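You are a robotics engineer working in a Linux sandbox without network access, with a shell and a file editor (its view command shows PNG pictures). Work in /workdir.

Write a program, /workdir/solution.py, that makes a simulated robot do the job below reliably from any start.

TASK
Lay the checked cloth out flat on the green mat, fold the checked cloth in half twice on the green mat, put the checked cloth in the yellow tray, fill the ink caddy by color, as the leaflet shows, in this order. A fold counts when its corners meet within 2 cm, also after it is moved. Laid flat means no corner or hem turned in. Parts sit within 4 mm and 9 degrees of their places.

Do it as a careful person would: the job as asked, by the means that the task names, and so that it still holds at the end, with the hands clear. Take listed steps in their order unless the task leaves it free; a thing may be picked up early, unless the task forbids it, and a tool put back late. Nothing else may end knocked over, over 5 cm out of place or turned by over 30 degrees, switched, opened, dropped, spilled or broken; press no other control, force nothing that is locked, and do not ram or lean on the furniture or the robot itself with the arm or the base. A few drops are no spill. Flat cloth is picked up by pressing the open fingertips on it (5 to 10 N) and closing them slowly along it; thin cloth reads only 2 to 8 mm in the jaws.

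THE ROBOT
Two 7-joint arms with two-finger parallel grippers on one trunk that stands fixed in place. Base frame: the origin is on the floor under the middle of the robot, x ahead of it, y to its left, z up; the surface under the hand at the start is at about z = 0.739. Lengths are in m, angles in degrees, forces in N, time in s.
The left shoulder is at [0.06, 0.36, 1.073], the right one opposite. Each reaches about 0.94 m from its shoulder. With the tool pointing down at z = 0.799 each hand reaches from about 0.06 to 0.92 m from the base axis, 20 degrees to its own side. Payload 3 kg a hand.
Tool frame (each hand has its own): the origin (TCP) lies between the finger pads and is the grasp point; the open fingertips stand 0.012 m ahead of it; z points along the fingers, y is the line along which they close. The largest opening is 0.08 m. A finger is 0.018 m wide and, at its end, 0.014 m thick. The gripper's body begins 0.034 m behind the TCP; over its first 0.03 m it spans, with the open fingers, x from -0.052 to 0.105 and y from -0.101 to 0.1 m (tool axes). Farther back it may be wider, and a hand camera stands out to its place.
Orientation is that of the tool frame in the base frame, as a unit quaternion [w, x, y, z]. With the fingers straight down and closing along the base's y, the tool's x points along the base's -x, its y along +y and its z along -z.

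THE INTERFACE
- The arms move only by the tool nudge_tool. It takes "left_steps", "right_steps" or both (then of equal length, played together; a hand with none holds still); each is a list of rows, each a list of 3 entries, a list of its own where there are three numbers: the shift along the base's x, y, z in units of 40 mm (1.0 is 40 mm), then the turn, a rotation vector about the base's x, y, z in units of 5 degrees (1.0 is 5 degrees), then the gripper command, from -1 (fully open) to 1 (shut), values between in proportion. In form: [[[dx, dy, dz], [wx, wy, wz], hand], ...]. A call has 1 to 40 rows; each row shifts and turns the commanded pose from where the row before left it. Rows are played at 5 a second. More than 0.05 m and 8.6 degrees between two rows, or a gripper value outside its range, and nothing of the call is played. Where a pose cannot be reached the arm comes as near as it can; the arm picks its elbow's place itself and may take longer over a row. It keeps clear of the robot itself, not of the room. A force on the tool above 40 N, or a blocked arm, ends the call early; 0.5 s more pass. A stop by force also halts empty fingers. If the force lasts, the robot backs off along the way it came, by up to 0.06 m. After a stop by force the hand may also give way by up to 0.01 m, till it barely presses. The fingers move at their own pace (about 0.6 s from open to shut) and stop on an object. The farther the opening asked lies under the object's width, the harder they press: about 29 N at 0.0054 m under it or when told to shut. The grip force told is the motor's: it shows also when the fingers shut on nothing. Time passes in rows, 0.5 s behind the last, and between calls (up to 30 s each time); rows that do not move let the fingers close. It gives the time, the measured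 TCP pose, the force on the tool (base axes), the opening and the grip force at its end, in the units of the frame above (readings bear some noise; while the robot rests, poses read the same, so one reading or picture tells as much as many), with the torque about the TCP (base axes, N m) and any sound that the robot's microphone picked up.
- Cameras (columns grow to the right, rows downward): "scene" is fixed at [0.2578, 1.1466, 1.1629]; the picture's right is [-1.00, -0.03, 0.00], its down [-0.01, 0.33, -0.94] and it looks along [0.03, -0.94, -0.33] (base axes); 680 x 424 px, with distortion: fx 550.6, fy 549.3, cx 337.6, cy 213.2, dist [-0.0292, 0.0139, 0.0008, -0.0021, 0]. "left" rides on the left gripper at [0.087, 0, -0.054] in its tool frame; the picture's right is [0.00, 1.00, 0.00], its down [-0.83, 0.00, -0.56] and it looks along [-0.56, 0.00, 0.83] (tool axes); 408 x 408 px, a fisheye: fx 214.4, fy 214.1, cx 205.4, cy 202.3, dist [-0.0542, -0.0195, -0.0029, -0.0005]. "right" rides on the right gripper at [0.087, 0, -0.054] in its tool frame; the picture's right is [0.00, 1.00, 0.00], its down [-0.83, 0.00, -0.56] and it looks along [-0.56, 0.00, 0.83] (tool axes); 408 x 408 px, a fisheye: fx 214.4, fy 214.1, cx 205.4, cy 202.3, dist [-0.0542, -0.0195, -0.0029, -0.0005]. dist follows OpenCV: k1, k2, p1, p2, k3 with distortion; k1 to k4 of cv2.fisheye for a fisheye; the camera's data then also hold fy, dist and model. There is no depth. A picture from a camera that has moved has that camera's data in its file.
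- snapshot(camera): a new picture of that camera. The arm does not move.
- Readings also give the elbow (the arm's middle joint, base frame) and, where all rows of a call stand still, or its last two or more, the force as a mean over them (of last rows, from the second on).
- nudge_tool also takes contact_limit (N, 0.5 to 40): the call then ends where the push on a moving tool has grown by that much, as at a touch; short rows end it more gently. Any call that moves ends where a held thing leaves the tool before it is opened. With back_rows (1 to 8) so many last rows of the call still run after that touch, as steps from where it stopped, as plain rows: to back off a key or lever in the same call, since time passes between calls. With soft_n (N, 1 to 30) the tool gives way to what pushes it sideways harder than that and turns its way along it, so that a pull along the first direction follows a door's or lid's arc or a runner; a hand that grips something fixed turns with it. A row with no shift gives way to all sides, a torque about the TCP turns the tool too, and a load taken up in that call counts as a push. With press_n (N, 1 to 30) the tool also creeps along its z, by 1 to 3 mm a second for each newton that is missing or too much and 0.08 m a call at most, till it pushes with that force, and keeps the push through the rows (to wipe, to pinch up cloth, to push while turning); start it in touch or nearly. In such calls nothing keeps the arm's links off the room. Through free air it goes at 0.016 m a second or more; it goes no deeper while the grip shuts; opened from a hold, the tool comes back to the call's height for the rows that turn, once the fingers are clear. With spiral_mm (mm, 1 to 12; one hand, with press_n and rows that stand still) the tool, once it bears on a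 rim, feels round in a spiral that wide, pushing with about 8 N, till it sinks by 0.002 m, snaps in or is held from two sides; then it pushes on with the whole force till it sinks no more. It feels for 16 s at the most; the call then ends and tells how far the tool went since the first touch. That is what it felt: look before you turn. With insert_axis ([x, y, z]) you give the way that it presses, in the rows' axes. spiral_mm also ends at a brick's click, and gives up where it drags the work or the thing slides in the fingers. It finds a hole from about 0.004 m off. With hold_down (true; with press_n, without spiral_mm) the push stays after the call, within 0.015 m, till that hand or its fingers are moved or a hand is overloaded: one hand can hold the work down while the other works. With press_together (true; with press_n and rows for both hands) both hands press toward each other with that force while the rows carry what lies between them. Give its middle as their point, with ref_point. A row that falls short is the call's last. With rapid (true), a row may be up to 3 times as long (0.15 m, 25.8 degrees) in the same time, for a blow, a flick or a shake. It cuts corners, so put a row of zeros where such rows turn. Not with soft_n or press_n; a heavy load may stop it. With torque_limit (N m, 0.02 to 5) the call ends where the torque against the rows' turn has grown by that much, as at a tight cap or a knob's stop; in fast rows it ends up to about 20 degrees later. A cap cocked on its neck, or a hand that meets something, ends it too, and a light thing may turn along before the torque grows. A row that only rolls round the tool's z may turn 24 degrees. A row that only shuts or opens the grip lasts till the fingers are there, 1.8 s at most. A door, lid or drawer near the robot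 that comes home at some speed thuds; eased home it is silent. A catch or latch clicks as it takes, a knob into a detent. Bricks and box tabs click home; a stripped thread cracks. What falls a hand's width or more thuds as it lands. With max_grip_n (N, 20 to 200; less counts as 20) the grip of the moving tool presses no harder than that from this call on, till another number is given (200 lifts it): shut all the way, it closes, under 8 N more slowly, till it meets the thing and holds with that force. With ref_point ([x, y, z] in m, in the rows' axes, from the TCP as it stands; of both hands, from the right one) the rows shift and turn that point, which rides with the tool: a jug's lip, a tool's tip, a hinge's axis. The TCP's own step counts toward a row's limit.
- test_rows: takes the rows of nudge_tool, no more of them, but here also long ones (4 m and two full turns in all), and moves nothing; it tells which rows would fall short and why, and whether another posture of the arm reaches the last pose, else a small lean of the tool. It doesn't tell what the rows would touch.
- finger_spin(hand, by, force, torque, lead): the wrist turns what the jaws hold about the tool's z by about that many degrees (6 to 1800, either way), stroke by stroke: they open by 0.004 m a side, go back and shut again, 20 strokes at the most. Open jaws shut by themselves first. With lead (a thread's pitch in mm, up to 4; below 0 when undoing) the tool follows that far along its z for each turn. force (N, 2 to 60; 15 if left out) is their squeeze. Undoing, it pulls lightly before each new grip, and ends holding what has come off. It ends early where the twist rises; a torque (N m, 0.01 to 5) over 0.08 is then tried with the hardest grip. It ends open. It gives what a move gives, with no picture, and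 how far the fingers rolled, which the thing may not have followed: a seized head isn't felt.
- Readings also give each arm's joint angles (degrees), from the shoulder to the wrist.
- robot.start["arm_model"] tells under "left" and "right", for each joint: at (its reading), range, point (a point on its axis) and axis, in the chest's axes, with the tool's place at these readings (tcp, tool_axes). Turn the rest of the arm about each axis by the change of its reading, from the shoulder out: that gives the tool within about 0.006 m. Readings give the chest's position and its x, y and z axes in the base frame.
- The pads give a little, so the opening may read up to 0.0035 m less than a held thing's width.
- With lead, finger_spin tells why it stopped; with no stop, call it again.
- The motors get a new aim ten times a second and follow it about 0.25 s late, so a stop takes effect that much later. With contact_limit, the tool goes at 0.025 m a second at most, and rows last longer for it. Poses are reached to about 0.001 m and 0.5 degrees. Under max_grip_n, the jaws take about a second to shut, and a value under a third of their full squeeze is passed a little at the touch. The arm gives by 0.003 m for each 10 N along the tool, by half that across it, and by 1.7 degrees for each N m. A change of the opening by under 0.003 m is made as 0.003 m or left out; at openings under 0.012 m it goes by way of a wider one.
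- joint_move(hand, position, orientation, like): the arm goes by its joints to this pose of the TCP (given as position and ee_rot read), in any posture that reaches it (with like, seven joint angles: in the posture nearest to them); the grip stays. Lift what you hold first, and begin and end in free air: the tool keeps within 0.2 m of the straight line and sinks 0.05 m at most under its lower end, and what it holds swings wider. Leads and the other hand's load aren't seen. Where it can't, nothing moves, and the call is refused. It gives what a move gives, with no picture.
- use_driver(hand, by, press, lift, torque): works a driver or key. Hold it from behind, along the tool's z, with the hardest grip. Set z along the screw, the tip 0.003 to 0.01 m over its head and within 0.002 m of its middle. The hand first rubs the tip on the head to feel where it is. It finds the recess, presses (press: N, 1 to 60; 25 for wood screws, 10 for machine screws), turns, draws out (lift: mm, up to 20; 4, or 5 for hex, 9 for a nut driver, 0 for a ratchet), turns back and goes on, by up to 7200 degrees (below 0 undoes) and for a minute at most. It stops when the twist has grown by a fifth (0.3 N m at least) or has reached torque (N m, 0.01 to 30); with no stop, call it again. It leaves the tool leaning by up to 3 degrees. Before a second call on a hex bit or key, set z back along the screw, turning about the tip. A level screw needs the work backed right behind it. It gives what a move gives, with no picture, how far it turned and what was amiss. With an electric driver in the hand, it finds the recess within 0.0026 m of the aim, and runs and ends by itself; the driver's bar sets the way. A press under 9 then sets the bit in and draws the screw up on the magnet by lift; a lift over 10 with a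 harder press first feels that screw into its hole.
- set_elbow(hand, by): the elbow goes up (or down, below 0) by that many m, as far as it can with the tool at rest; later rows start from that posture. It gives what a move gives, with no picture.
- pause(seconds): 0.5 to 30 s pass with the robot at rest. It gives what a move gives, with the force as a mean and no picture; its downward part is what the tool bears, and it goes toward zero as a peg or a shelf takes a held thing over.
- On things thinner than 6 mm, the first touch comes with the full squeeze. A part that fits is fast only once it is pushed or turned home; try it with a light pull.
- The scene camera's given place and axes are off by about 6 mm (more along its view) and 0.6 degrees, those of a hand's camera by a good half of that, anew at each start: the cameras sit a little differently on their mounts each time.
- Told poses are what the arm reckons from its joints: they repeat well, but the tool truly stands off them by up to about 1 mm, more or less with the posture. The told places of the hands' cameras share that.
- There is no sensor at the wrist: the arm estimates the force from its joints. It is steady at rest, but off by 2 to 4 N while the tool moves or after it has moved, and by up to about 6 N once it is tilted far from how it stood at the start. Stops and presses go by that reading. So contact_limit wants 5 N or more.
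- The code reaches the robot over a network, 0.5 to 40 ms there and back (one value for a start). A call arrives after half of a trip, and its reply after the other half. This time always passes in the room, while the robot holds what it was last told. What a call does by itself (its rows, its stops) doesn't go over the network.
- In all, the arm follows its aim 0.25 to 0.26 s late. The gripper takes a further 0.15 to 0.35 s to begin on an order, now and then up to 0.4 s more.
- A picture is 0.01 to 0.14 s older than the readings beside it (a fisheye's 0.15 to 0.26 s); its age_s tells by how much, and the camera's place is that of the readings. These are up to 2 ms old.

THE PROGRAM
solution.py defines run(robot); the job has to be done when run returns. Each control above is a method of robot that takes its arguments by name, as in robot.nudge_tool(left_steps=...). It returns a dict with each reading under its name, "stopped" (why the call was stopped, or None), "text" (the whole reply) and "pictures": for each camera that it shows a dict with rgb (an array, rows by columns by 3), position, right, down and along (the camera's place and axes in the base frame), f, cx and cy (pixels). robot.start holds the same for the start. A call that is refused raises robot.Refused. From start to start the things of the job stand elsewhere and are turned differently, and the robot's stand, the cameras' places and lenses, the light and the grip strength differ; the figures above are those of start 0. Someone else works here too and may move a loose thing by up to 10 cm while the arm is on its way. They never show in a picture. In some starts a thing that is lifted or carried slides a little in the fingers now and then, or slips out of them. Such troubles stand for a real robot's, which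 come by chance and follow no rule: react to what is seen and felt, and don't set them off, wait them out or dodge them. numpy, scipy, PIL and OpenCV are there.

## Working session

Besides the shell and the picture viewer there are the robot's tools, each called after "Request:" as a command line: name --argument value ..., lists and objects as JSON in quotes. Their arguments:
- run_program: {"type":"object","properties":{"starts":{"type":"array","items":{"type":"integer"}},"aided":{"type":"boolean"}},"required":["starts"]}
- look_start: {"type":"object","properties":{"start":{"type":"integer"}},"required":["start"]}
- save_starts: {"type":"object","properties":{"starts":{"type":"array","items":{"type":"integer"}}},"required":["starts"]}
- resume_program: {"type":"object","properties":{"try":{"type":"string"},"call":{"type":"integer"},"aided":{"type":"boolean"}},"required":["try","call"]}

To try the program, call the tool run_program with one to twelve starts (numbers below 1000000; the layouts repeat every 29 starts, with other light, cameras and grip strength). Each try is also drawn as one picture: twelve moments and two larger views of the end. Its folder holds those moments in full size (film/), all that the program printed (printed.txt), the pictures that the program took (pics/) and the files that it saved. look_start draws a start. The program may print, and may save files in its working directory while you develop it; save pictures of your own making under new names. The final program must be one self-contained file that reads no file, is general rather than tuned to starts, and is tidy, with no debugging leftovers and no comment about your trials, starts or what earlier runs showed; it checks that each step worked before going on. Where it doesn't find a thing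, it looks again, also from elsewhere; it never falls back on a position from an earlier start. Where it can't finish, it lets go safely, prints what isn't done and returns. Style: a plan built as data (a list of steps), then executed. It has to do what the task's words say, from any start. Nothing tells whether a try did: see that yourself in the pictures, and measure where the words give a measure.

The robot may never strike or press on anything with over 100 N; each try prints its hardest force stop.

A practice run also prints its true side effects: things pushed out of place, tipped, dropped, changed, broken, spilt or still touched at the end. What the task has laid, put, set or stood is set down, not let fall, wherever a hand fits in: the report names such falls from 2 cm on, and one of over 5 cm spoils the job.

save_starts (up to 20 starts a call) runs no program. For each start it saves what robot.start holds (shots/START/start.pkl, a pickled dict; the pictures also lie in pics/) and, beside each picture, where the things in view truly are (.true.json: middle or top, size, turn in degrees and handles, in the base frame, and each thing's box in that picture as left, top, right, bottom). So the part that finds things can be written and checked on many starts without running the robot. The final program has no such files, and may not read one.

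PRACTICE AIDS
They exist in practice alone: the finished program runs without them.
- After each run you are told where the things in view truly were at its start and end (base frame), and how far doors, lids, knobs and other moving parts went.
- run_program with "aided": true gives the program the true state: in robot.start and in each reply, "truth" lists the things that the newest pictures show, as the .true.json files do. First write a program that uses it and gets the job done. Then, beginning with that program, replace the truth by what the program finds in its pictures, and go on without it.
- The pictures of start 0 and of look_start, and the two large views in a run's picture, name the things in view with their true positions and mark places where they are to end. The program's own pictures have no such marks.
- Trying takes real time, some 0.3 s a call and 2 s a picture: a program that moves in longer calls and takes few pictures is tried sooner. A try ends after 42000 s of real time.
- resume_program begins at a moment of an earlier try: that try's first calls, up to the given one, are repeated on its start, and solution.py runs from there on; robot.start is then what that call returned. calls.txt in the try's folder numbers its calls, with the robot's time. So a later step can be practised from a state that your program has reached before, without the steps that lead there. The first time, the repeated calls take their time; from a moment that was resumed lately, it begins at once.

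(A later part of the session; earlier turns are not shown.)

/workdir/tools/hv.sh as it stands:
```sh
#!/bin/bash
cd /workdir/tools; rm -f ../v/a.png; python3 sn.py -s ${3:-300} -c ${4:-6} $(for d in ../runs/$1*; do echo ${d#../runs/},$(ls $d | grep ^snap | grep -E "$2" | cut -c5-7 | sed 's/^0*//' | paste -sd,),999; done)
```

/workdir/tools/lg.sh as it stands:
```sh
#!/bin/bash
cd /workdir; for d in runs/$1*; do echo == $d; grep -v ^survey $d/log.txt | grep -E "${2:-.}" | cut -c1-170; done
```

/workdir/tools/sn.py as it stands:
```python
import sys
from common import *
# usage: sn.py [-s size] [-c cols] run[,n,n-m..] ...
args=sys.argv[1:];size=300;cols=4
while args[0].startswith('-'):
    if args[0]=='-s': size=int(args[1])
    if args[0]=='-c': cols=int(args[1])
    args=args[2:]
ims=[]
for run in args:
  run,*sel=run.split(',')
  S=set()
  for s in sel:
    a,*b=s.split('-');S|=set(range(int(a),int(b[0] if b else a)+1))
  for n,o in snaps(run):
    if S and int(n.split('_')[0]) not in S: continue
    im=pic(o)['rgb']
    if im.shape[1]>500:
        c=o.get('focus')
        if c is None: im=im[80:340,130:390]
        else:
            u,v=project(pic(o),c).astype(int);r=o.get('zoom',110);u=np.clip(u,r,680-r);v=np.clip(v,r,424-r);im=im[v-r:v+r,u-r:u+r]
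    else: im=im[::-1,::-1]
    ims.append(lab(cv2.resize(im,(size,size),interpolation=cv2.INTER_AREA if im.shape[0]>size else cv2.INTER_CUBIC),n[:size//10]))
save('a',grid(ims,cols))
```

Request:
resume_program --try "097_start4" --call 99 --aided true

```text
start 4: the program ran to its end; ended at 283 s after 73 calls; force stops 0; side effects: none; picture: runs/099_start4/film.png
truly, at the start (base frame, m): checked cloth middle [0.459, 0.283, 0.761], its own corners [[0.43, 0.4, 0.743], [0.415, 0.201, 0.745], [0.528, 0.315, 0.743], [0.445, 0.331, 0.752]], 25% lying open; green mat top [0.61, -0.038, 0.744], turned -83.0 degrees; yellow tray top [0.729, 0.317, 0.746], turned -102.0 degrees; pink ink cube middle [0.5, -0.355, 0.753], turned -6.0 degrees; pink dauber middle [0.592, -0.385, 0.768], turned -74.0 degrees; pink ink refill middle [0.61, -0.32, 0.772], turned -174.0 degrees; yellow ink cube middle [0.474, -0.425, 0.753], turned 15.0 degrees; yellow dauber middle [0.569, -0.329, 0.768], turned -80.0 degrees; yellow ink refill middle [0.499, -0.478, 0.772], turned 162.0 degrees; blue ink cube middle [0.558, -0.269, 0.753], turned 104.0 degrees; blue dauber middle [0.641, -0.384, 0.768], turned 95.0 degrees; blue ink refill middle [0.518, -0.402, 0.772], turned 6.0 degrees; oak ink caddy middle [0.744, -0.349, 0.753], turned -83.0 degrees; yellow tray middle [0.729, 0.317, 0.756], turned -102.0 degrees; folded blue baby t-shirt middle [0.537, 0.552, 0.771]; folded blue baby t-shirt middle [0.532, 0.546, 0.752]
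truly, at the end (base frame, m): checked cloth middle [0.623, -0.014, 0.747], its own corners [[0.529, -0.205, 0.75], [0.803, -0.102, 0.75], [0.721, 0.16, 0.75], [0.447, 0.073, 0.759]], 95% lying open; green mat top [0.61, -0.038, 0.744], turned -83.0 degrees; yellow tray top [0.729, 0.317, 0.746], turned -102.0 degrees; pink ink cube middle [0.5, -0.355, 0.753], turned -6.0 degrees; pink dauber middle [0.592, -0.385, 0.768], turned -74.0 degrees; pink ink refill middle [0.61, -0.32, 0.772], turned -174.0 degrees; yellow ink cube middle [0.474, -0.425, 0.753], turned 15.0 degrees; yellow dauber middle [0.569, -0.329, 0.768], turned -80.0 degrees; yellow ink refill middle [0.499, -0.478, 0.772], turned 162.0 degrees; blue ink cube middle [0.558, -0.269, 0.753], turned 104.0 degrees; blue dauber middle [0.641, -0.384, 0.768], turned 95.0 degrees; blue ink refill middle [0.518, -0.402, 0.772], turned 6.0 degrees; ink caddy leaflet middle [0.929, -0.032, 0.875], turned -89.0 degrees; folded blue baby t-shirt middle [0.537, 0.552, 0.771]; folded blue baby t-shirt middle [0.532, 0.546, 0.752]; yellow tray middle [0.729, 0.317, 0.756], turned -102.0 degrees
```

```bash
cd /workdir; tools/lg.sh 099; tools/hv.sh 099 'look_at_mat|closeup' 450 4
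```

```text
== runs/099_start4
168 c1 #1 start [[-141,-138,12],[146,-119,4],[133,168,6],[-148,137,20]] 0.95
       sides [275, 287, 287, 283] top 20
199 c21 #4 pressed [[-140,-152,1],[146,-118,4],[134,166,6],[-153,156,4]] 0.97
       sides [308, 287, 283, 286] top 12
200 c23 #5 slide 6.0 6.2 sides [294, 288, 282, 285] top 17 0.97
200 c24 #6 nearhem [[-143,-144,8],[145,-117,4],[136,166,6],[-149,150,17]] 0.97
       sides [294, 288, 282, 285] top 17
223 c32 #7 pat 4.1 6.2 sides [293, 288, 281, 286] top 15 0.97
223 c33 #8 pats left [[-143,-144,8],[145,-117,4],[138,165,6],[-149,149,15]] 0.97
       sides [293, 288, 281, 286] top 15
260 c57 #9 smooth right [[-101,-155,6],[184,-87,6],[135,183,6],[-148,131,15]] 0.95
       sides [289, 292, 274, 287] top 15
   sight [12, 13] at [17,22] size [292,294] yaw 9.6 area 0.95 gaps [5,9,0,10]
```

View /workdir/v/a.png

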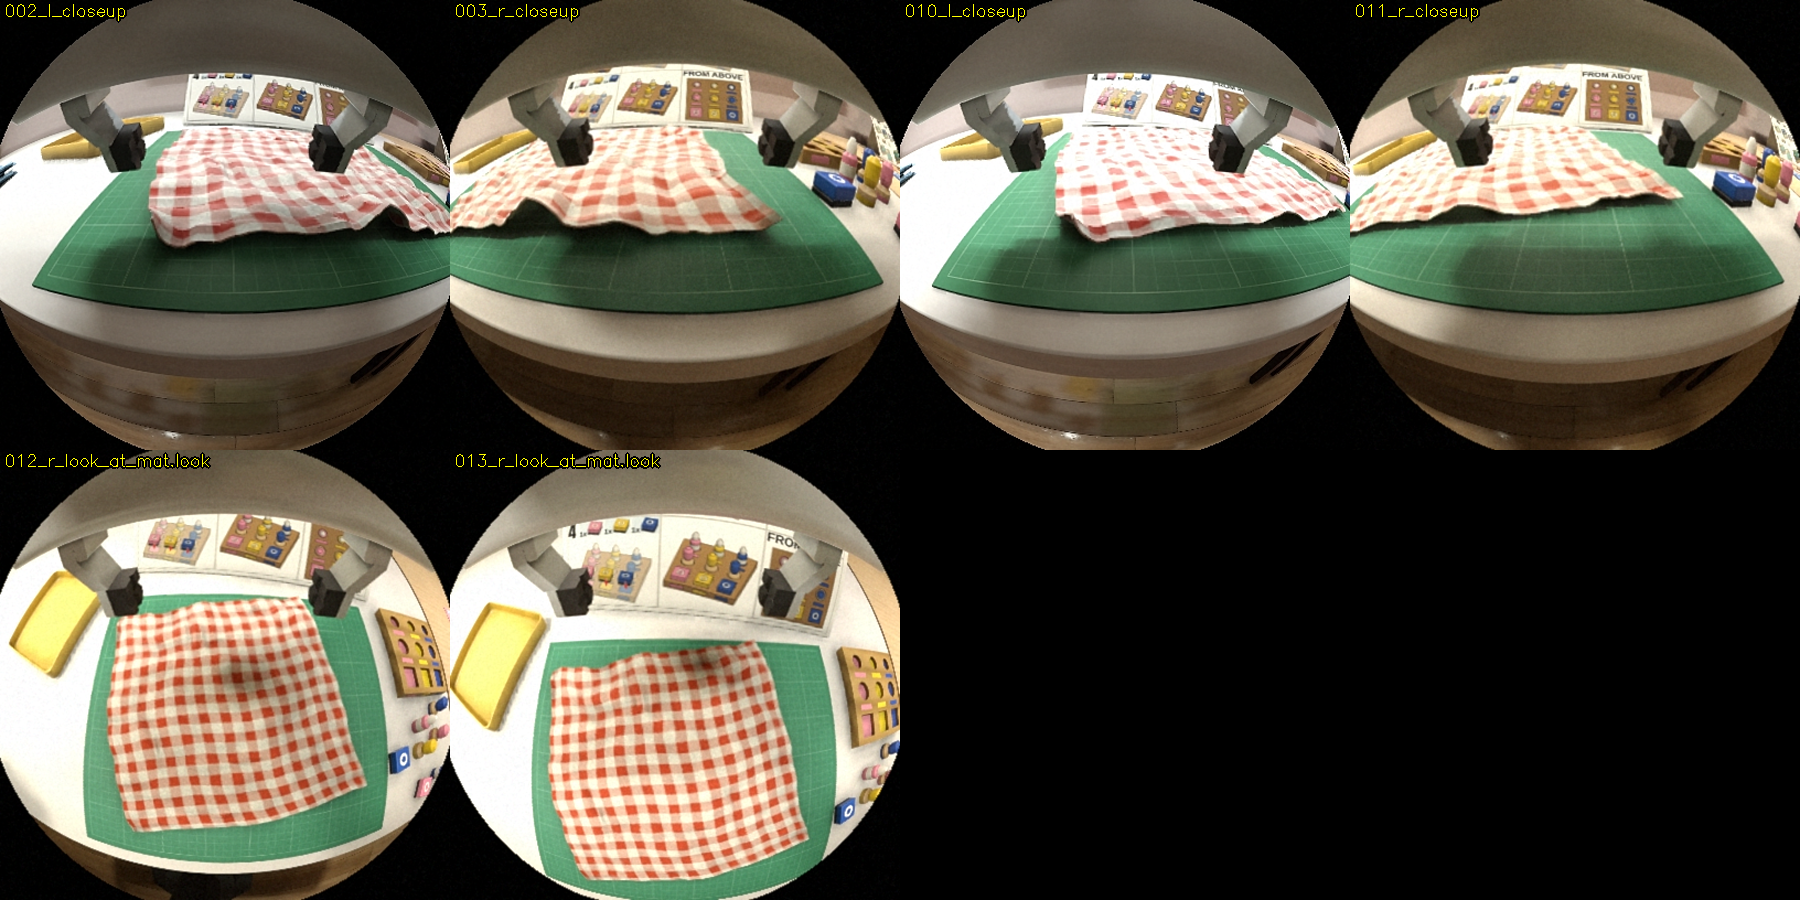

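```bash
cd /workdir && wc -l src/*.py && cat src/00_head.py src/10_geometry.py src/20_camera.py
```

```text
   32 src/00_head.py
  172 src/10_geometry.py
   76 src/20_camera.py
  137 src/30_arms.py
  260 src/40_table.py
  109 src/50_sight.py
  384 src/60_cloth.py
  305 src/70_parts.py
  409 src/80_caddy.py
   56 src/90_plan.py
 1940 total
"""Lay out, fold twice and stow the checked cloth, then fill the ink caddy by colour.

Lengths are in metres and angles in degrees, in the robot's base frame.
"""
from collections.abc import Callable
from dataclasses import dataclass
from functools import cache
from itertools import product

import cv2
import numpy as np
from scipy import ndimage
from scipy.optimize import least_squares, minimize
from scipy.spatial import cKDTree
from scipy.spatial.transform import Rotation

HANDS = ("left", "right")
OTHER = {"left": "right", "right": "left"}
SIDE = {"left": 1.0, "right": -1.0}
UP = np.array([0.0, 0.0, 1.0])
ROUGH_TABLE_Z = 0.739
FULL_OPENING = 0.08
FINGERTIP = 0.013
FINGER_WIDTH = 0.018
FINGER_THICKNESS = 0.014
BODY_CORNERS = np.array(list(product((-0.052, 0.105), (-0.101, 0.101), (-0.034, -0.1))))


class Trouble(Exception):
    """Something did not go as it should."""


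# ---------------------------------------------------------------- geometry

def unit(v):
    v = np.asarray(v, float)
    return v / max(np.linalg.norm(v), 1e-12)


def heading(angle):
    return np.array([np.cos(np.radians(angle)), np.sin(np.radians(angle))])


def angle_of(v):
    return float(np.degrees(np.arctan2(v[1], v[0])))


def wrap(angle, period=360.0):
    return (angle + period / 2) % period - period / 2


def left_of(v):
    return np.array([-v[1], v[0]])


def at(xy, z):
    """Points of the plan view, lifted to the height z."""
    xy = np.asarray(xy, float)[..., :2]
    return np.concatenate([xy, np.broadcast_to(np.asarray(z, float)[..., None], xy[..., :1].shape)], -1)


def turn(axis, angle):
    return Rotation.from_rotvec(unit(axis) * np.radians(angle))


def facing(yaw, lean=0.0):
    """Fingers down with the camera behind them, seen along yaw; lean swings the fingertips ahead."""
    return turn(UP, yaw) * turn([0, 1, 0], 180.0 - lean)


@dataclass
class Pose:
    p: np.ndarray
    r: Rotation

    def shifted(self, shift):
        return Pose(self.p + shift, self.r)

    def raised(self, height):
        return self.shifted(UP * height)

    def turned(self, swing, pivot):
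        return Pose(pivot + swing.apply(self.p - pivot), swing * self.r)

    def towards(self, other, share):
        swing = (other.r * self.r.inv()).as_rotvec()
        return Pose(self.p + (other.p - self.p) * share, Rotation.from_rotvec(swing * share) * self.r)

    def gap(self, other):
        """Distance and angle to another pose."""
        return np.linalg.norm(other.p - self.p), np.degrees((other.r * self.r.inv()).magnitude())

    @property
    def yaw(self):
        return wrap(angle_of(self.r.apply([0, 1, 0])) - 90.0)

    @property
    def tip(self):
        return self.p + self.r.apply(UP) * FINGERTIP


def on_tips(xy, z, r):
    """The pose that has the fingertips over xy and their lowest edge at the height z."""
    edge = FINGER_WIDTH / 2 * abs(r.apply([1, 0, 0])[2])
    return Pose(at(xy, z + edge) - r.apply(UP) * FINGERTIP, r)


@dataclass
class Rect:
    """A rectangle in the plan view; size[0] lies along yaw."""
    centre: np.ndarray
    size: np.ndarray
    yaw: float

    @property
    def axes(self):
        return np.array([heading(self.yaw), heading(self.yaw + 90)])

    def world(self, local):
        return self.centre + np.asarray(local, float) @ self.axes

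    def local(self, xy):
        return (np.asarray(xy, float)[..., :2] - self.centre) @ self.axes.T

    def shifted(self, local):
        return Rect(self.world(local), self.size, self.yaw)

    def corners(self):
        return self.world(np.array([[1, 1], [-1, 1], [-1, -1], [1, -1]]) * self.size / 2)

    def inset(self, xy):
        """How far points lie inside the rectangle; below 0 for those outside."""
        return (self.size / 2 - np.abs(self.local(xy))).min(-1)

    def seen_along(self, yaw):
        """The same rectangle, described by the side that runs most nearly along yaw."""
        quarters = round(wrap(yaw - self.yaw) / 90)
        return Rect(self.centre, self.size[::-1] if quarters % 2 else self.size, wrap(self.yaw + 90 * quarters))

    @staticmethod
    def around(points):
        centre, size, yaw = cv2.minAreaRect(np.asarray(points, np.float32) * 1000)
        return Rect(np.array(centre) / 1000, np.array(size) / 1000, yaw)

    @staticmethod
    def along(outline):
        """The rectangle whose sides follow an outline best."""
        box = Rect.around(outline)

        def varied(v):
            return Rect(box.centre + v[:2] / 1000, box.size + v[2:4] / 1000, box.yaw + v[4])

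        return varied(least_squares(lambda v: varied(v).inset(outline) * 1000, np.zeros(5), loss="soft_l1").x)


class Grid:
    """A raster over a rectangle of the plan view."""

    def __init__(self, rect, cell):
        self.rect, self.cell = rect, cell
        self.shape = tuple(np.round(rect.size / cell).astype(int))
        self.xy = self.world(np.stack(np.indices(self.shape), -1))

    def world(self, index):
        return self.rect.world((np.asarray(index) - (np.array(self.shape) - 1) / 2) * self.cell)

    def index(self, xy):
        return self.rect.local(xy) / self.cell + (np.array(self.shape) - 1) / 2

    def read(self, raster, xy):
        """The raster's values at points; 0 outside it."""
        index = self.index(xy)
        values = ndimage.map_coordinates(raster.astype(np.float32), index.reshape(-1, 2).T, order=1)
        return values.reshape(index.shape[:-1])

    def disc(self, radius):
        across = 2 * max(1, round(radius / self.cell)) + 1
        return cv2.getStructuringElement(cv2.MORPH_ELLIPSE, (across, across))

    def grown(self, mask, radius):
        """The mask widened by radius, or narrowed where that is below 0."""
        operation = cv2.dilate if radius > 0 else cv2.erode
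        return operation(mask.astype(np.uint8), self.disc(abs(radius)), borderValue=0) > 0

    def closed(self, mask, radius):
        return self.grown(self.grown(mask, radius), -radius)

    def opened(self, mask, radius):
        return self.grown(self.grown(mask, -radius), radius)

    def area(self, mask):
        return mask.sum() * self.cell ** 2

    def patches(self, mask, least_area):
        """The connected parts of a mask, the largest first."""
        labels, _ = ndimage.label(mask)
        sizes = np.bincount(labels.ravel())[1:] * self.cell ** 2
        return [labels == k + 1 for k in np.argsort(-sizes) if sizes[k] >= least_area]

    def outline(self, mask):
        contours, _ = cv2.findContours(mask.astype(np.uint8), cv2.RETR_EXTERNAL, cv2.CHAIN_APPROX_NONE)
        return self.world(max(contours, key=len)[:, 0, ::-1])


# ---------------------------------------------------------------- cameras

MOUNT_SPREAD = np.array([0.003] * 3 + [0.005] * 3)


class Picture:
    """A hand camera's picture. The mount corrects the camera's told place: a shift and a turn in its own axes."""
    WIDEST_RAY = 1.03
    BODY_SLOPE = 0.34
    FINGER_BOXES = ((0.011, -0.002, 0.017, -0.011, 0.015), (0.014, 0.001, 0.030, -0.040, -0.008))

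    def __init__(self, data, tool, opening, mount):
        self.data, self.tool, self.opening = data, tool, opening
        self.rgb = np.asarray(data["rgb"], np.float32)
        self.focal = np.array([data["f"], data["fy"]])
        self.middle = np.array([data["cx"], data["cy"]])
        self.angles = np.linspace(0, 1.3, 400)
        self.radii = self.angles * np.polyval([*data["dist"][::-1], 1.0], self.angles ** 2)
        self.remount(mount)
        self.clear = self.unhidden_pixels()

    def remount(self, mount):
        told = Rotation.from_matrix(np.array([self.data[k] for k in ("right", "down", "along")]).T)
        self.eye = np.asarray(self.data["position"]) + told.apply(mount[:3])
        self.axes = (told * Rotation.from_rotvec(mount[3:])).as_matrix()

    def pixels(self, points):
        seen = (np.asarray(points) - self.eye) @ self.axes
        off_axis = np.maximum(np.hypot(seen[..., 0], seen[..., 1]), 1e-9)
        radius = np.interp(np.arctan2(off_axis, seen[..., 2]), self.angles, self.radii, right=3.0)
        return self.middle + self.focal * seen[..., :2] * (radius / off_axis)[..., None]

    def rays(self, pixels):
        spread = (np.asarray(pixels, float) - self.middle) / self.focal
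        radius = np.maximum(np.linalg.norm(spread, axis=-1, keepdims=True), 1e-9)
        angle = np.interp(radius, self.radii, self.angles)
        return np.concatenate([spread / radius * np.sin(angle), np.cos(angle)], -1) @ self.axes.T

    def on_level(self, pixels, z):
        rays = self.rays(pixels)
        return self.eye + rays * ((z - self.eye[2]) / np.minimum(rays[..., 2:], -1e-3))

    def unhidden_pixels(self):
        """The pixels inside the lens's circle that neither the fingers nor the gripper's body cover."""
        clear = np.zeros(self.rgb.shape[:2], np.uint8)
        radius = self.focal[0] * np.interp(self.WIDEST_RAY, self.angles, self.radii)
        cv2.circle(clear, tuple(np.round(self.middle).astype(int).tolist()), int(radius), 1, -1)
        for side, (half, inner, outer, back, front) in product((1, -1), self.FINGER_BOXES):
            box = np.array(list(product((-half, half), (inner, outer), (back, front))))
            box[:, 1] = side * (box[:, 1] + self.opening / 2)
            corners = self.pixels(self.tool.p + self.tool.r.apply(box))
            cv2.fillConvexPoly(clear, cv2.convexHull(np.round(corners).astype(np.int32)), 0)
        rays = self.rays(np.stack(np.indices(clear.shape)[::-1], -1)) @ self.tool.r.as_matrix()
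        clear[rays[..., 2] < -self.BODY_SLOPE * rays[..., 0]] = 0
        return clear

    def colours(self, points):
        """The colours seen at a 2-D array of points, and which of the points are in view."""
        pixels = self.pixels(points).astype(np.float32)
        return (cv2.remap(self.rgb, pixels, None, cv2.INTER_LINEAR, borderMode=cv2.BORDER_REPLICATE),
                cv2.remap(self.clear, pixels, None, cv2.INTER_NEAREST) > 0)


def plan_view(pictures, grid, z):
    """The level z as seen from above, each spot taken from the camera nearest to it."""
    rgb = np.zeros(grid.shape + (3,), np.float32)
    best = np.full(grid.shape, np.inf)
    points = at(grid.xy, z)
    for picture in pictures:
        colours, seen = picture.colours(points)
        distance = np.where(seen, np.linalg.norm(points - picture.eye, axis=-1), np.inf)
        rgb[distance < best] = colours[distance < best]
        best = np.minimum(best, distance)
    return rgb, np.isfinite(best)
```

```bash
cd /workdir && cat src/30_arms.py src/40_table.py
```

```text
# ---------------------------------------------------------------- arms

class Arms:
    """Moves the two hands by absolute poses and openings, and takes their cameras' pictures."""
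    ROW_TIME = 0.2
    WRIST_BACK, WRIST_ASIDE = 0.207, 0.088
    STRETCH_RANGE = (0.235, 0.712)

    def __init__(self, robot):
        self.robot = robot
        self.state = robot.start
        chest = np.array(robot.start["chest position"])
        self.shoulder = {h: chest + [0.06, 0.36 * SIDE[h], 0.0] for h in HANDS}
        self.asked_opening = {h: FULL_OPENING for h in HANDS}
        self.mount = {h: np.zeros(6) for h in HANDS}

    def pose(self, hand):
        w, x, y, z = self.state[hand + "_ee_rot"]
        return Pose(np.array(self.state[hand + "_position"]), Rotation.from_quat([x, y, z, w]))

    def opening(self, hand):
        return self.state[hand + "_opening"]

    def picture(self, hand):
        data = self.robot.snapshot(camera=hand)["pictures"][hand]
        return Picture(data, self.pose(hand), self.opening(hand), self.mount[hand])

    def bearing(self, hand, xy):
        return angle_of(np.asarray(xy)[:2] - self.shoulder[hand][:2])

    def twist(self, hand, pose):
        """How far the wrist is rolled from the middle of its range."""
        return wrap(pose.yaw - self.bearing(hand, pose.p) + 45 * SIDE[hand])

    def reserve(self, hand, *poses):
        """How much reach is left at the worst of the poses; below 0 where one is out of reach."""
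        least = np.inf
        for pose in poses:
            x, y, z = pose.r.inv().apply(self.shoulder[hand] - pose.p)
            stretch = np.hypot(np.hypot(x, y) - self.WRIST_ASIDE, z + self.WRIST_BACK)
            least = min(least, stretch - self.STRETCH_RANGE[0], self.STRETCH_RANGE[1] - stretch,
                        (152 - abs(self.twist(hand, pose))) * 0.004)
        return least

    def within_reach(self, hand, pose, reserve=0.02):
        """The pose, shifted along the line from the shoulder as little as it takes to reach it."""
        outward = at(heading(self.bearing(hand, pose.p)), 0)
        options = (pose.shifted(outward * shift) for shift in sorted(np.arange(-100, 60) * 0.005, key=abs))
        return next((option for option in options if self.reserve(hand, option) >= reserve), pose)

    @staticmethod
    def row(last, pose, opening):
        return [((pose.p - last.p) / 0.04).tolist(), ((pose.r * last.r.inv()).as_rotvec(degrees=True) / 5).tolist(),
                float(np.clip(1 - 2 * opening / FULL_OPENING, -1, 1))]

    def can_reach(self, hand, poses):
        """Whether the robot says that the hand gets through all the poses."""
        rows = [self.row(last, pose, self.asked_opening[hand]) for last, pose in zip([self.pose(hand)] + poses, poses)]
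        return "fall short" not in self.robot.test_rows(**{hand + "_steps": rows})["text"]

    def play(self, tracks, **options):
        """Plays a list of (pose, opening) for each hand, a row for each entry. Tells why it stopped, if it did."""
        rows = {}
        for hand, track in tracks.items():
            before = [self.pose(hand)] + [pose for pose, _ in track]
            rows[hand] = [self.row(last, *entry) for last, entry in zip(before, track)]
            self.asked_opening[hand] = track[-1][1]
        for first in range(0, max(map(len, rows.values())), 40):
            steps = {hand + "_steps": rows[hand][first:first + 40] for hand in rows}
            self.state = self.robot.nudge_tool(**steps, **options)
            if self.state["stopped"]:
                break
        return self.state["stopped"]

    def between(self, hand, start, goal, share):
        """A pose on the way to the goal, with the wrist rolling the way round that its range allows."""
        roll = (self.twist(hand, goal) - self.twist(hand, start)
                + wrap(self.bearing(hand, goal.p) - self.bearing(hand, start.p)))
        if abs(wrap(goal.yaw - start.yaw)) < 20:
            roll = wrap(goal.yaw - start.yaw)
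        pose = start.towards(Pose(goal.p, turn(UP, -roll) * goal.r), share)
        return Pose(pose.p, turn(UP, roll * share) * pose.r)

    def glide(self, goals, speed=0.2, opening=None, **options):
        """One straight move of each given hand, easing off at the end. Tells why it stopped, if it did."""
        starts = {hand: self.pose(hand) for hand in goals}
        rows = 1.0
        for hand, goal in goals.items():
            distance, angle = starts[hand].gap(self.between(hand, starts[hand], goal, 0.1))
            rows = max(rows, 10 * distance / (speed * self.ROW_TIME), 10 * angle / 7.5)
        pace = np.ones(int(np.ceil(rows)))
        if speed > 0.06 and rows > 1:
            pace = np.r_[0.5, pace[1:], 0.45, 0.15]
        shares = np.cumsum(pace) / pace.sum()
        return self.play({hand: [(self.between(hand, starts[hand], goal, share),
                                  self.asked_opening[hand] if opening is None else opening) for share in shares]
                          for hand, goal in goals.items()}, **options)

    def move(self, goals, speed=0.2, opening=None, within=0.004):
        """Brings each given hand to its goal, or raises Trouble."""
        for _ in range(3):
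            stopped = self.glide(goals, speed, opening)
            gaps = np.array([self.pose(hand).gap(goal) for hand, goal in goals.items()]).max(0)
            if gaps[0] <= within and gaps[1] <= 0.5 + 400 * within:
                return
            if stopped and "force" in stopped:
                raise Trouble("a hand met something on its way")
        if gaps[0] > within + 0.006 or gaps[1] > 5:
            raise Trouble("a hand cannot reach its goal")

    def lift(self, hands, height, speed=0.15):
        self.move({hand: self.pose(hand).raised(height) for hand in hands}, speed, within=0.01)

    def set_opening(self, hands, opening, **options):
        return self.play({hand: [(self.pose(hand), opening)] for hand in hands}, **options)

    def swing_elbow_out(self, hand):
        """Close to the shoulder, the arm presses steadily only with its elbow low."""
        above = self.state[hand + "_elbow"][2] - self.shoulder[hand][2]
        if np.linalg.norm((self.pose(hand).p - self.shoulder[hand])[:2]) < 0.42 and above > 0.18:
            self.state = self.robot.set_elbow(hand=hand, by=0.16 - above)

    def is_wound_up(self, hand, goal):
        """Whether the shoulder would come near the end of its range on the way to the goal."""
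        swing = wrap(self.bearing(hand, goal.p) - self.bearing(hand, self.pose(hand).p))
        return abs(self.state[hand + "_joint angles"][0] + swing) > 160

    def unwind(self, hand):
        """Brings the elbow up over the shoulder, with the hand where it is."""
        self.state = self.robot.joint_move(hand=hand, position=self.state[hand + "_position"],
                                           orientation=self.state[hand + "_ee_rot"], like=[0, 0, 0, 130, 0, 55, 0])

    def touch_down(self, hand, goal, force=5.0, speed=0.015):
        """Goes slowly towards the goal until the hand meets something; tells whether it did."""
        return bool(self.glide({hand: goal}, speed, contact_limit=force))


# ---------------------------------------------------------------- colours

def greenness(rgb):
    red, green, blue = np.moveaxis(rgb, -1, 0)
    return np.where(green > 0.95 * blue, (green - red) / (green + red + 12), 0.0)


def redness(rgb):
    red, green, blue = np.moveaxis(rgb, -1, 0)
    return (red - green - np.maximum(green - blue, 0)) / (red + green + 12)


def yellowness(rgb):
    red, green, blue = np.moveaxis(rgb, -1, 0)
    return (np.minimum(red, green) - blue - 0.5 * np.abs(red - green)) / (green + blue + 12)


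def blueness(rgb):
    red, green, blue = np.moveaxis(rgb, -1, 0)
    return np.where(blue > green, (blue - red) / (blue + red + 12), 0.0)


def without_cast(rgb, bare_table):
    """The colours rescaled so that the bare table, which covers much of the given mask, is grey."""
    samples = rgb[bare_table]
    if len(samples) < 30:
        return rgb
    paleness = samples.min(1)
    pale = samples[paleness >= np.percentile(paleness, 60)]
    unclipped = pale[pale.max(1) < 250]
    white = np.median(unclipped if len(unclipped) > 0.2 * len(pale) else pale, 0) + 1
    return rgb * (white.mean() / white)


# ---------------------------------------------------------------- table and mat

MAT_SIZE = np.array([0.37, 0.41])
MAT_THICKNESS = 0.002
LEAFLET_SLOPE = 1.7


def rough_mat(pictures):
    """The mat's place from its green, or None where too little of it shows."""
    grid = Grid(Rect(np.array([0.62, 0.0]), np.array([1.0, 2.0]), 0.0), 0.005)
    green, other = np.zeros(grid.shape, bool), np.zeros(grid.shape, bool)
    for picture in pictures:
        rgb, seen = picture.colours(at(grid.xy, ROUGH_TABLE_Z))
        green |= seen & (greenness(rgb) > 0.15)
        other |= seen & ~grid.closed(redness(rgb) > 0.2, 0.02)
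    patches = grid.patches(grid.opened(green, 0.01), 0.4 * MAT_SIZE.prod())
    if not patches:
        return None
    votes = cv2.GaussianBlur(np.where(patches[0], 1.0, -1.0 * other), (0, 0), 1.0)
    spots = Grid(Rect(np.zeros(2), MAT_SIZE, 0.0), 0.005).xy
    box = Rect.around(grid.xy[patches[0]]).seen_along(0)

    def placed(v):
        return Rect(box.centre + v[:2] / 100, MAT_SIZE, box.yaw + v[2])

    return placed(minimize(lambda v: -grid.read(votes, placed(v).world(spots)).mean(), np.zeros(3),
                           method="Nelder-Mead", options={"initial_simplex": np.vstack([np.zeros(3), np.eye(3)])}).x)


def mat_edge_pixels(picture):
    """Where the mat's green meets the bare table, to a fraction of a pixel."""
    rgb = cv2.GaussianBlur(picture.rgb, (0, 0), 0.8)
    green = ndimage.binary_opening(greenness(rgb) > 0.13, iterations=2)
    spoilt = ndimage.binary_dilation((redness(rgb) > 0.2) | (picture.clear == 0), iterations=7)
    rim = np.argwhere(green & ~ndimage.binary_erosion(green) & ~spoilt)
    outward = -np.stack(np.gradient(ndimage.gaussian_filter(green * 1.0, 2.5)), -1)[tuple(rim.T)]
    outward /= np.maximum(np.linalg.norm(outward, axis=1, keepdims=True), 1e-9)
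    steps = np.linspace(-3.5, 4.5, 17)
    profile = ndimage.map_coordinates(rgb[..., 0], (rim + steps[:, None, None] * outward).T, order=1)
    dark, light = profile[:, :1], profile[:, -1:]
    rise = np.clip((profile - dark) / np.maximum(light - dark, 1), 0, 1)
    edge = rim + outward * (steps[-1] + 0.25 - 0.5 * rise.sum(1, keepdims=True))
    return edge[light[:, 0] > 1.8 * dark[:, 0], ::-1]


class Table:
    """Knows where the mat lies and how high, and brings the hands and their cameras about over it."""

    def __init__(self, arms):
        self.arms = arms
        self.mat = self.edge = None
        self.mat_z = ROUGH_TABLE_Z + MAT_THICKNESS

    @property
    def z(self):
        return self.mat_z - MAT_THICKNESS

    def shortfall(self, hand, spots, r):
        """How much reach the hand lacks to work at all the spots with this orientation."""
        poses = [on_tips(xy, self.mat_z + height, r) for xy in spots for height in (0.0, 0.1)]
        return max(0.018 - self.arms.reserve(hand, *poses), 0.0)

    def leaning(self, hand, spots, yaw, lean=0.0):
        """The orientation along yaw, as near to the given lean as lets the hand work at all the spots."""
        leans = sorted(range(-40, 23, 2), key=lambda other: abs(other - lean))
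        return min((facing(yaw, other) for other in leans), key=lambda r: self.shortfall(hand, spots, r))

    def stance(self, spots, yaws, hands=HANDS):
        """The hand that suits work at the spots best, and its orientation at each: along one of the yaws or against it."""
        def strain(option):
            hand, rs = option
            twist = max(abs(self.arms.twist(hand, on_tips(xy, self.z, r))) for xy, r in zip(spots, rs))
            distance = np.linalg.norm(np.mean(spots, 0) - self.arms.shoulder[hand][:2])
            return (max(200 * self.shortfall(hand, [xy], r) + 8 * (1 + r.apply(UP)[2]) for xy, r in zip(spots, rs))
                    + (twist / 150) ** 2 + abs(distance - 0.5))

        return min(((hand, [self.leaning(hand, [xy], yaw + flip) for xy in spots])
                    for hand, yaw, flip in product(hands, yaws, (0, 180))), key=strain)

    def rest_pose(self, hand, clear_of):
        """A place for an idle hand, up and well to its own side of the given point."""
        aside = np.clip(SIDE[hand] * clear_of[1] + 0.42, 0.30, 0.85)
        xy = np.array([0.38, SIDE[hand] * aside])
        return Pose(at(xy, self.z + 0.27), facing(self.arms.bearing(hand, xy)))

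    def make_room(self, hand, xy):
        """Takes the other hand out of the way of work at xy."""
        other = OTHER[hand]
        now, rest = self.arms.pose(other), self.rest_pose(other, xy)
        if SIDE[other] * (rest.p[1] - now.p[1]) > 0.07:
            self.travel({other: rest})

    def withdraw(self):
        self.travel({hand: self.rest_pose(hand, self.mat.centre) for hand in HANDS}, FULL_OPENING, clearance=0.15)

    def hands_clear(self):
        return all(self.arms.pose(hand).p[2] > self.z + 0.15 for hand in HANDS)

    def travel(self, goals, opening=None, clearance=0.11, speed=0.24):
        """Takes hands to their goals, keeping that high over the table on the way."""
        def lifted(pose):
            return pose.raised(max(0.0, self.z + clearance - pose.p[2]))

        starts = {hand: self.arms.pose(hand) for hand in goals}
        if any(pose.p[2] < self.z + clearance - 0.01 for pose in starts.values()):
            self.arms.move({hand: lifted(pose) for hand, pose in starts.items()}, speed, within=0.01)
        for hand, goal in goals.items():
            if self.arms.asked_opening[hand] and self.arms.is_wound_up(hand, goal):
                self.unwind(hand)
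            self.turn_within_reach(hand, lifted(goal), speed)
        self.arms.move({hand: lifted(pose) for hand, pose in goals.items()}, speed, opening, within=0.008)
        if any(pose.p[2] < self.z + clearance for pose in goals.values()):
            self.arms.move(goals, min(speed, 0.15))

    def unwind(self, hand):
        ahead = at(self.arms.shoulder[hand][:2] + [0.44, 0.0], self.z + 0.3)
        self.make_room(hand, ahead)
        self.arms.move({hand: Pose(ahead, facing(0))}, within=0.02)
        self.arms.unwind(hand)

    def turn_within_reach(self, hand, goal, speed):
        """Where the straight way to the goal leaves the arm's reach, turns the hand at an easy distance first."""
        arms, start = self.arms, self.arms.pose(hand)
        if arms.reserve(hand, *(arms.between(hand, start, goal, share) for share in np.linspace(0.1, 0.9, 9))) < 0:
            easy = arms.shoulder[hand][:2] + 0.55 * heading(arms.bearing(hand, (start.p + goal.p) / 2))
            for r in (start.r, goal.r):
                arms.move({hand: Pose(at(easy, max(start.p[2], goal.p[2])), r)}, speed, within=0.02)

    def short_of_leaflet(self, pose):
        """The pose, drawn back as far as it takes to keep the gripper off the leaflet, which leans behind the mat."""
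        corners = pose.p + pose.r.apply(BODY_CORNERS)
        x, y = self.mat.local(corners).T
        excess = (x - MAT_SIZE[0] / 2 - (corners[:, 2] - self.z) / LEAFLET_SLOPE).max() + 0.02
        return pose.shifted(at(self.mat.axes[0], 0) * -excess) if excess > 0 and y.min() < 0.19 else pose

    def look_from(self, hand, pose):
        pose = self.arms.within_reach(hand, self.short_of_leaflet(pose))
        self.make_room(hand, pose.p)
        self.travel({hand: pose}, FULL_OPENING if self.arms.asked_opening[hand] else 0.0)
        return self.arms.picture(hand)

    def look_at(self, hand, xy, height, yaw=None, lean=-12.0):
        """A picture of the spot xy from about that height."""
        yaw = self.arms.bearing(hand, xy) if yaw is None else yaw
        r = facing(yaw, lean)
        eye = at(xy - heading(yaw) * 0.05 * height, self.z + height)
        return self.look_from(hand, Pose(eye - r.apply([0.087, 0.0, -0.054]), r))

    def nearer_hand(self, xy):
        return min(HANDS, key=lambda hand: abs(np.linalg.norm(xy - self.arms.shoulder[hand][:2]) - 0.45))

    def find_mat(self):
        arms = self.arms
        pictures = [arms.picture(hand) for hand in HANDS]
        for aside in (0.22, 0.6, None):
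            self.mat = rough_mat(pictures)
            if self.mat is not None:
                return
            if aside is not None:
                self.travel({h: Pose(np.array([0.45, aside * SIDE[h], 1.15]), facing(0)) for h in HANDS})
                pictures += [arms.picture(hand) for hand in HANDS]
        raise Trouble("the green mat is not to be seen")

    def survey(self):
        """Finds the mat, feels its height, and learns from its edges how the cameras sit on the hands."""
        self.find_mat()
        feeler = self.nearer_hand(self.mat.centre)
        views = {}
        for hand in (OTHER[feeler], feeler):
            bearing = self.arms.bearing(hand, self.mat.centre)
            views[hand] = [self.look_at(hand, self.mat.centre, height, bearing + swing * SIDE[hand], lean)
                           for height, swing, lean in ((0.24, 50, -20), (0.32, 0, -10), (0.18, -30, 5),
                                                       (0.22, -100, -15))]
        self.fit_cameras(views, height_felt=False)
        self.feel_mat(feeler, views[feeler])
        self.fit_cameras(views, height_felt=True)
        self.find_edge()

    def find_edge(self):
        """Finds how far before the mat's middle the table ends."""
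        spot = self.mat.world([-MAT_SIZE[0] / 2, 0.0])
        band = Grid(Rect(spot - self.mat.axes[0] * 0.045, np.array([0.08, 0.36]), self.mat.yaw), 0.001)
        rgb, seen = plan_view([self.look_at(self.nearer_hand(spot), spot, 0.22, self.mat.yaw)], band, self.z)
        rise = np.percentile(np.gradient(rgb.min(-1), axis=0) * seen, 65, axis=1)
        self.edge = self.mat.local(band.xy[ndimage.gaussian_filter1d(rise, 1.0).argmax(), 0])[0]

    def feel_mat(self, hand, pictures):
        grid = Grid(self.mat, 0.005)
        rgb, _ = plan_view(pictures, grid, self.mat_z)
        room = ndimage.distance_transform_edt(np.pad(grid.closed(greenness(rgb) > 0.12, 0.005), 1))[1:-1, 1:-1]
        spot = grid.world(np.unravel_index(room.argmax(), room.shape))
        pose = Pose(at(spot, self.mat_z + FINGERTIP), facing(self.arms.pose(hand).yaw))
        self.travel({hand: pose.raised(0.018)}, opening=0.02)
        if not self.arms.touch_down(hand, pose.raised(-0.02)):
            raise Trouble("the mat is not where it was seen")
        self.mat_z = self.arms.pose(hand).p[2] - FINGERTIP
        self.arms.lift([hand], 0.1)

    def fit_cameras(self, views, height_felt):
        edges = {hand: [mat_edge_pixels(picture) for picture in views[hand]] for hand in HANDS}

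        def unpack(v):
            mat = Rect(self.mat.centre + v[:2] * 0.01, MAT_SIZE + v[4] * 0.001, self.mat.yaw + v[2])
            z = self.mat_z + (0.0 if height_felt else v[3] * 0.01)
            return mat, z, dict(zip(HANDS, v[5:].reshape(2, 6) * MOUNT_SPREAD))

        def misses(v):
            mat, z, mounts = unpack(v)
            out = []
            for hand in HANDS:
                for picture, pixels in zip(views[hand], edges[hand]):
                    picture.remount(mounts[hand])
                    points = picture.on_level(pixels, z)
                    pixel_size = ((points - picture.eye) ** 2).sum(1) / (picture.eye[2] - z) / picture.focal[0]
                    out.append(mat.inset(points) / pixel_size)
            return np.concatenate(out)

        v = np.zeros(17)
        for gate, scale in ((15.0, 2.0), (2.0, 0.4)):
            near = np.abs(misses(v)) < gate
            if near.sum() < 600:
                raise Trouble("the mat's edges are not to be made out")
            v = least_squares(lambda v: np.r_[misses(v)[near], 0.3 * v], v, loss="soft_l1", f_scale=scale).x
        self.mat, self.mat_z, self.arms.mount = unpack(v)
```

```bash
cd /workdir && cat src/50_sight.py
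```

```text
# ---------------------------------------------------------------- seeing the cloth and the tray

CLOTH_SIDE = 0.302
CLOTH_THICKNESS = 0.0011
CHECK_PERIOD = CLOTH_SIDE / 12
TRAY_SIDE = 0.195
TRAY_RIM = 0.028
TRAY_FLOOR = 0.004
LAUNDRY_HEIGHT = 0.038


def table_view(table, pictures, z, cell):
    """The mat and the table to its left in the plan view, in true colours: grid, colours and what is in view."""
    mat = table.mat
    grid = Grid(Rect(mat.world([0.125, 0.22]), np.array([0.65, 0.96]), mat.yaw), cell)
    rgb, seen = plan_view(pictures, grid, z)
    return grid, without_cast(rgb, seen & (mat.inset(grid.xy) < -0.01)), seen


def tray_in(table, picture):
    """The tray's rim, fitted to those of its edges that nothing covers; None where too little of it shows."""
    grid, rgb, seen = table_view(table, [picture], table.z + TRAY_RIM, 0.002)
    patches = grid.patches(grid.opened(grid.closed(seen & (yellowness(rgb) > 0.1), 0.004), 0.004), 0.3 * TRAY_SIDE ** 2)
    if not patches:
        return None
    outline = grid.outline(patches[0])
    covered = grid.grown(~seen, 0.006) | grid.grown(grid.opened(redness(rgb) > 0.2, 0.002), 0.022)
    edges = outline[grid.read(covered, outline) < 0.5]
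    box = Rect.around(outline)

    def placed(v):
        return Rect(box.centre + v[:2] / 1000, np.full(2, TRAY_SIDE), box.yaw + v[2])

    def misses(v):
        return 1000 * np.r_[placed(v).inset(edges), np.minimum(placed(v).inset(outline), 0)]

    tray = placed(least_squares(misses, np.zeros(3), loss="soft_l1").x)
    return tray if np.sum(np.abs(tray.inset(edges)) < 0.005) * grid.cell > 1.5 * TRAY_SIDE else None


class Sight:
    """The cloth as the pictures show it in the plan view."""

    def __init__(self, table, pictures, height=0.002):
        grid, rgb, seen = table_view(table, pictures, table.mat_z + height, 0.0015)
        self.grid, self.seen, self.pictures = grid, seen, pictures
        yellow = grid.opened(seen & (yellowness(rgb) > 0.1), 0.006)
        self.laundry = grid.opened(seen & (blueness(rgb) > 0.1) & (table.mat.inset(grid.xy) < -0.005), 0.004)
        self.red = red = np.where(seen, redness(rgb), 0.0)
        checks = grid.opened(red > 0.2, 0.002)
        checked = grid.closed((red > 0.07) & grid.grown(checks, 0.012), 0.014)
        inset = table.mat.inset(grid.xy)
        mask = seen & (greenness(rgb) < 0.1) & (checked | (inset > 0.005)) & ~yellow & ~self.laundry
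        patches = grid.patches(grid.opened(mask, 0.003) & grid.grown(checks, 0.03), 0.003)
        if not patches:
            raise Trouble("the cloth is not to be seen")
        self.mask = ndimage.binary_fill_holes(patches[0])
        self.area = grid.area(self.mask)
        self.middle = grid.xy[self.mask].mean(0)
        self.outline = grid.outline(self.mask)
        self.edges = self.outline[grid.read(grid.grown(seen, -0.005), self.outline) > 0.5]
        self.rect = Rect.along(self.outline).seen_along(table.mat.yaw)

    def extent(self, frame, aside):
        """Where the cloth begins and ends along the frame's first axis, that far aside of it."""
        local = frame.local(self.outline)
        band = local[np.abs(local[:, 1] - aside) < 0.012, 0]
        if not (np.any(band < 0) and np.any(band > 0)):
            raise Trouble("the cloth does not lie as it should")
        return np.median(band[band < 0]), np.median(band[band > 0])

    def halfway(self, frame, aside):
        """The place along the frame's first axis that has as many checks before it as behind it."""
        begin, end = self.extent(frame, aside)
        band = Grid(Rect(frame.world([(begin + end) / 2, aside]), np.array([end - begin - 0.004, CHECK_PERIOD]),
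                         frame.yaw), 0.001)
        stripes = self.grid.read(self.red, band.xy).mean(1)
        along = frame.local(band.xy[:, 0])[:, 0]
        wave = (stripes - ndimage.gaussian_filter1d(stripes, 20)) * np.exp(-2j * np.pi * along / CHECK_PERIOD)
        phase = np.unwrap(np.angle(ndimage.gaussian_filter1d(wave, 14, mode="constant")))
        count = along / CHECK_PERIOD + phase / (2 * np.pi)
        stripe_edge = np.round(count[0] + count[-1] - 0.5) / 2 + 0.25
        return np.interp(stripe_edge, count, along)

    def corners(self):
        """The outline's outermost points towards the corners of its rectangle."""
        outward = np.sign(self.rect.local(self.rect.corners()))
        return self.outline[(self.rect.local(self.outline) @ outward.T).argmax(0)]

    def corner_gaps(self):
        """How far the cloth stays from each corner of its rectangle."""
        return cKDTree(self.outline).query(self.rect.corners())[0]

    def follow(self, frame, outline):
        """Where a frame has gone, judged by a part of the outline that was seen with it before."""
        local, edges = frame.local(outline), cKDTree(self.edges)

        def moved(v):
            return Rect(frame.centre + v[:2] / 1000, frame.size, frame.yaw + v[2] / 2)

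        def misses(v):
            return np.r_[edges.query(moved(v).world(local))[0] * 1000, 0.1 * v]

        v = np.zeros(3)
        for scale in (6.0, 1.5):
            v = least_squares(misses, v, loss="cauchy", f_scale=scale).x
        return moved(v)
```

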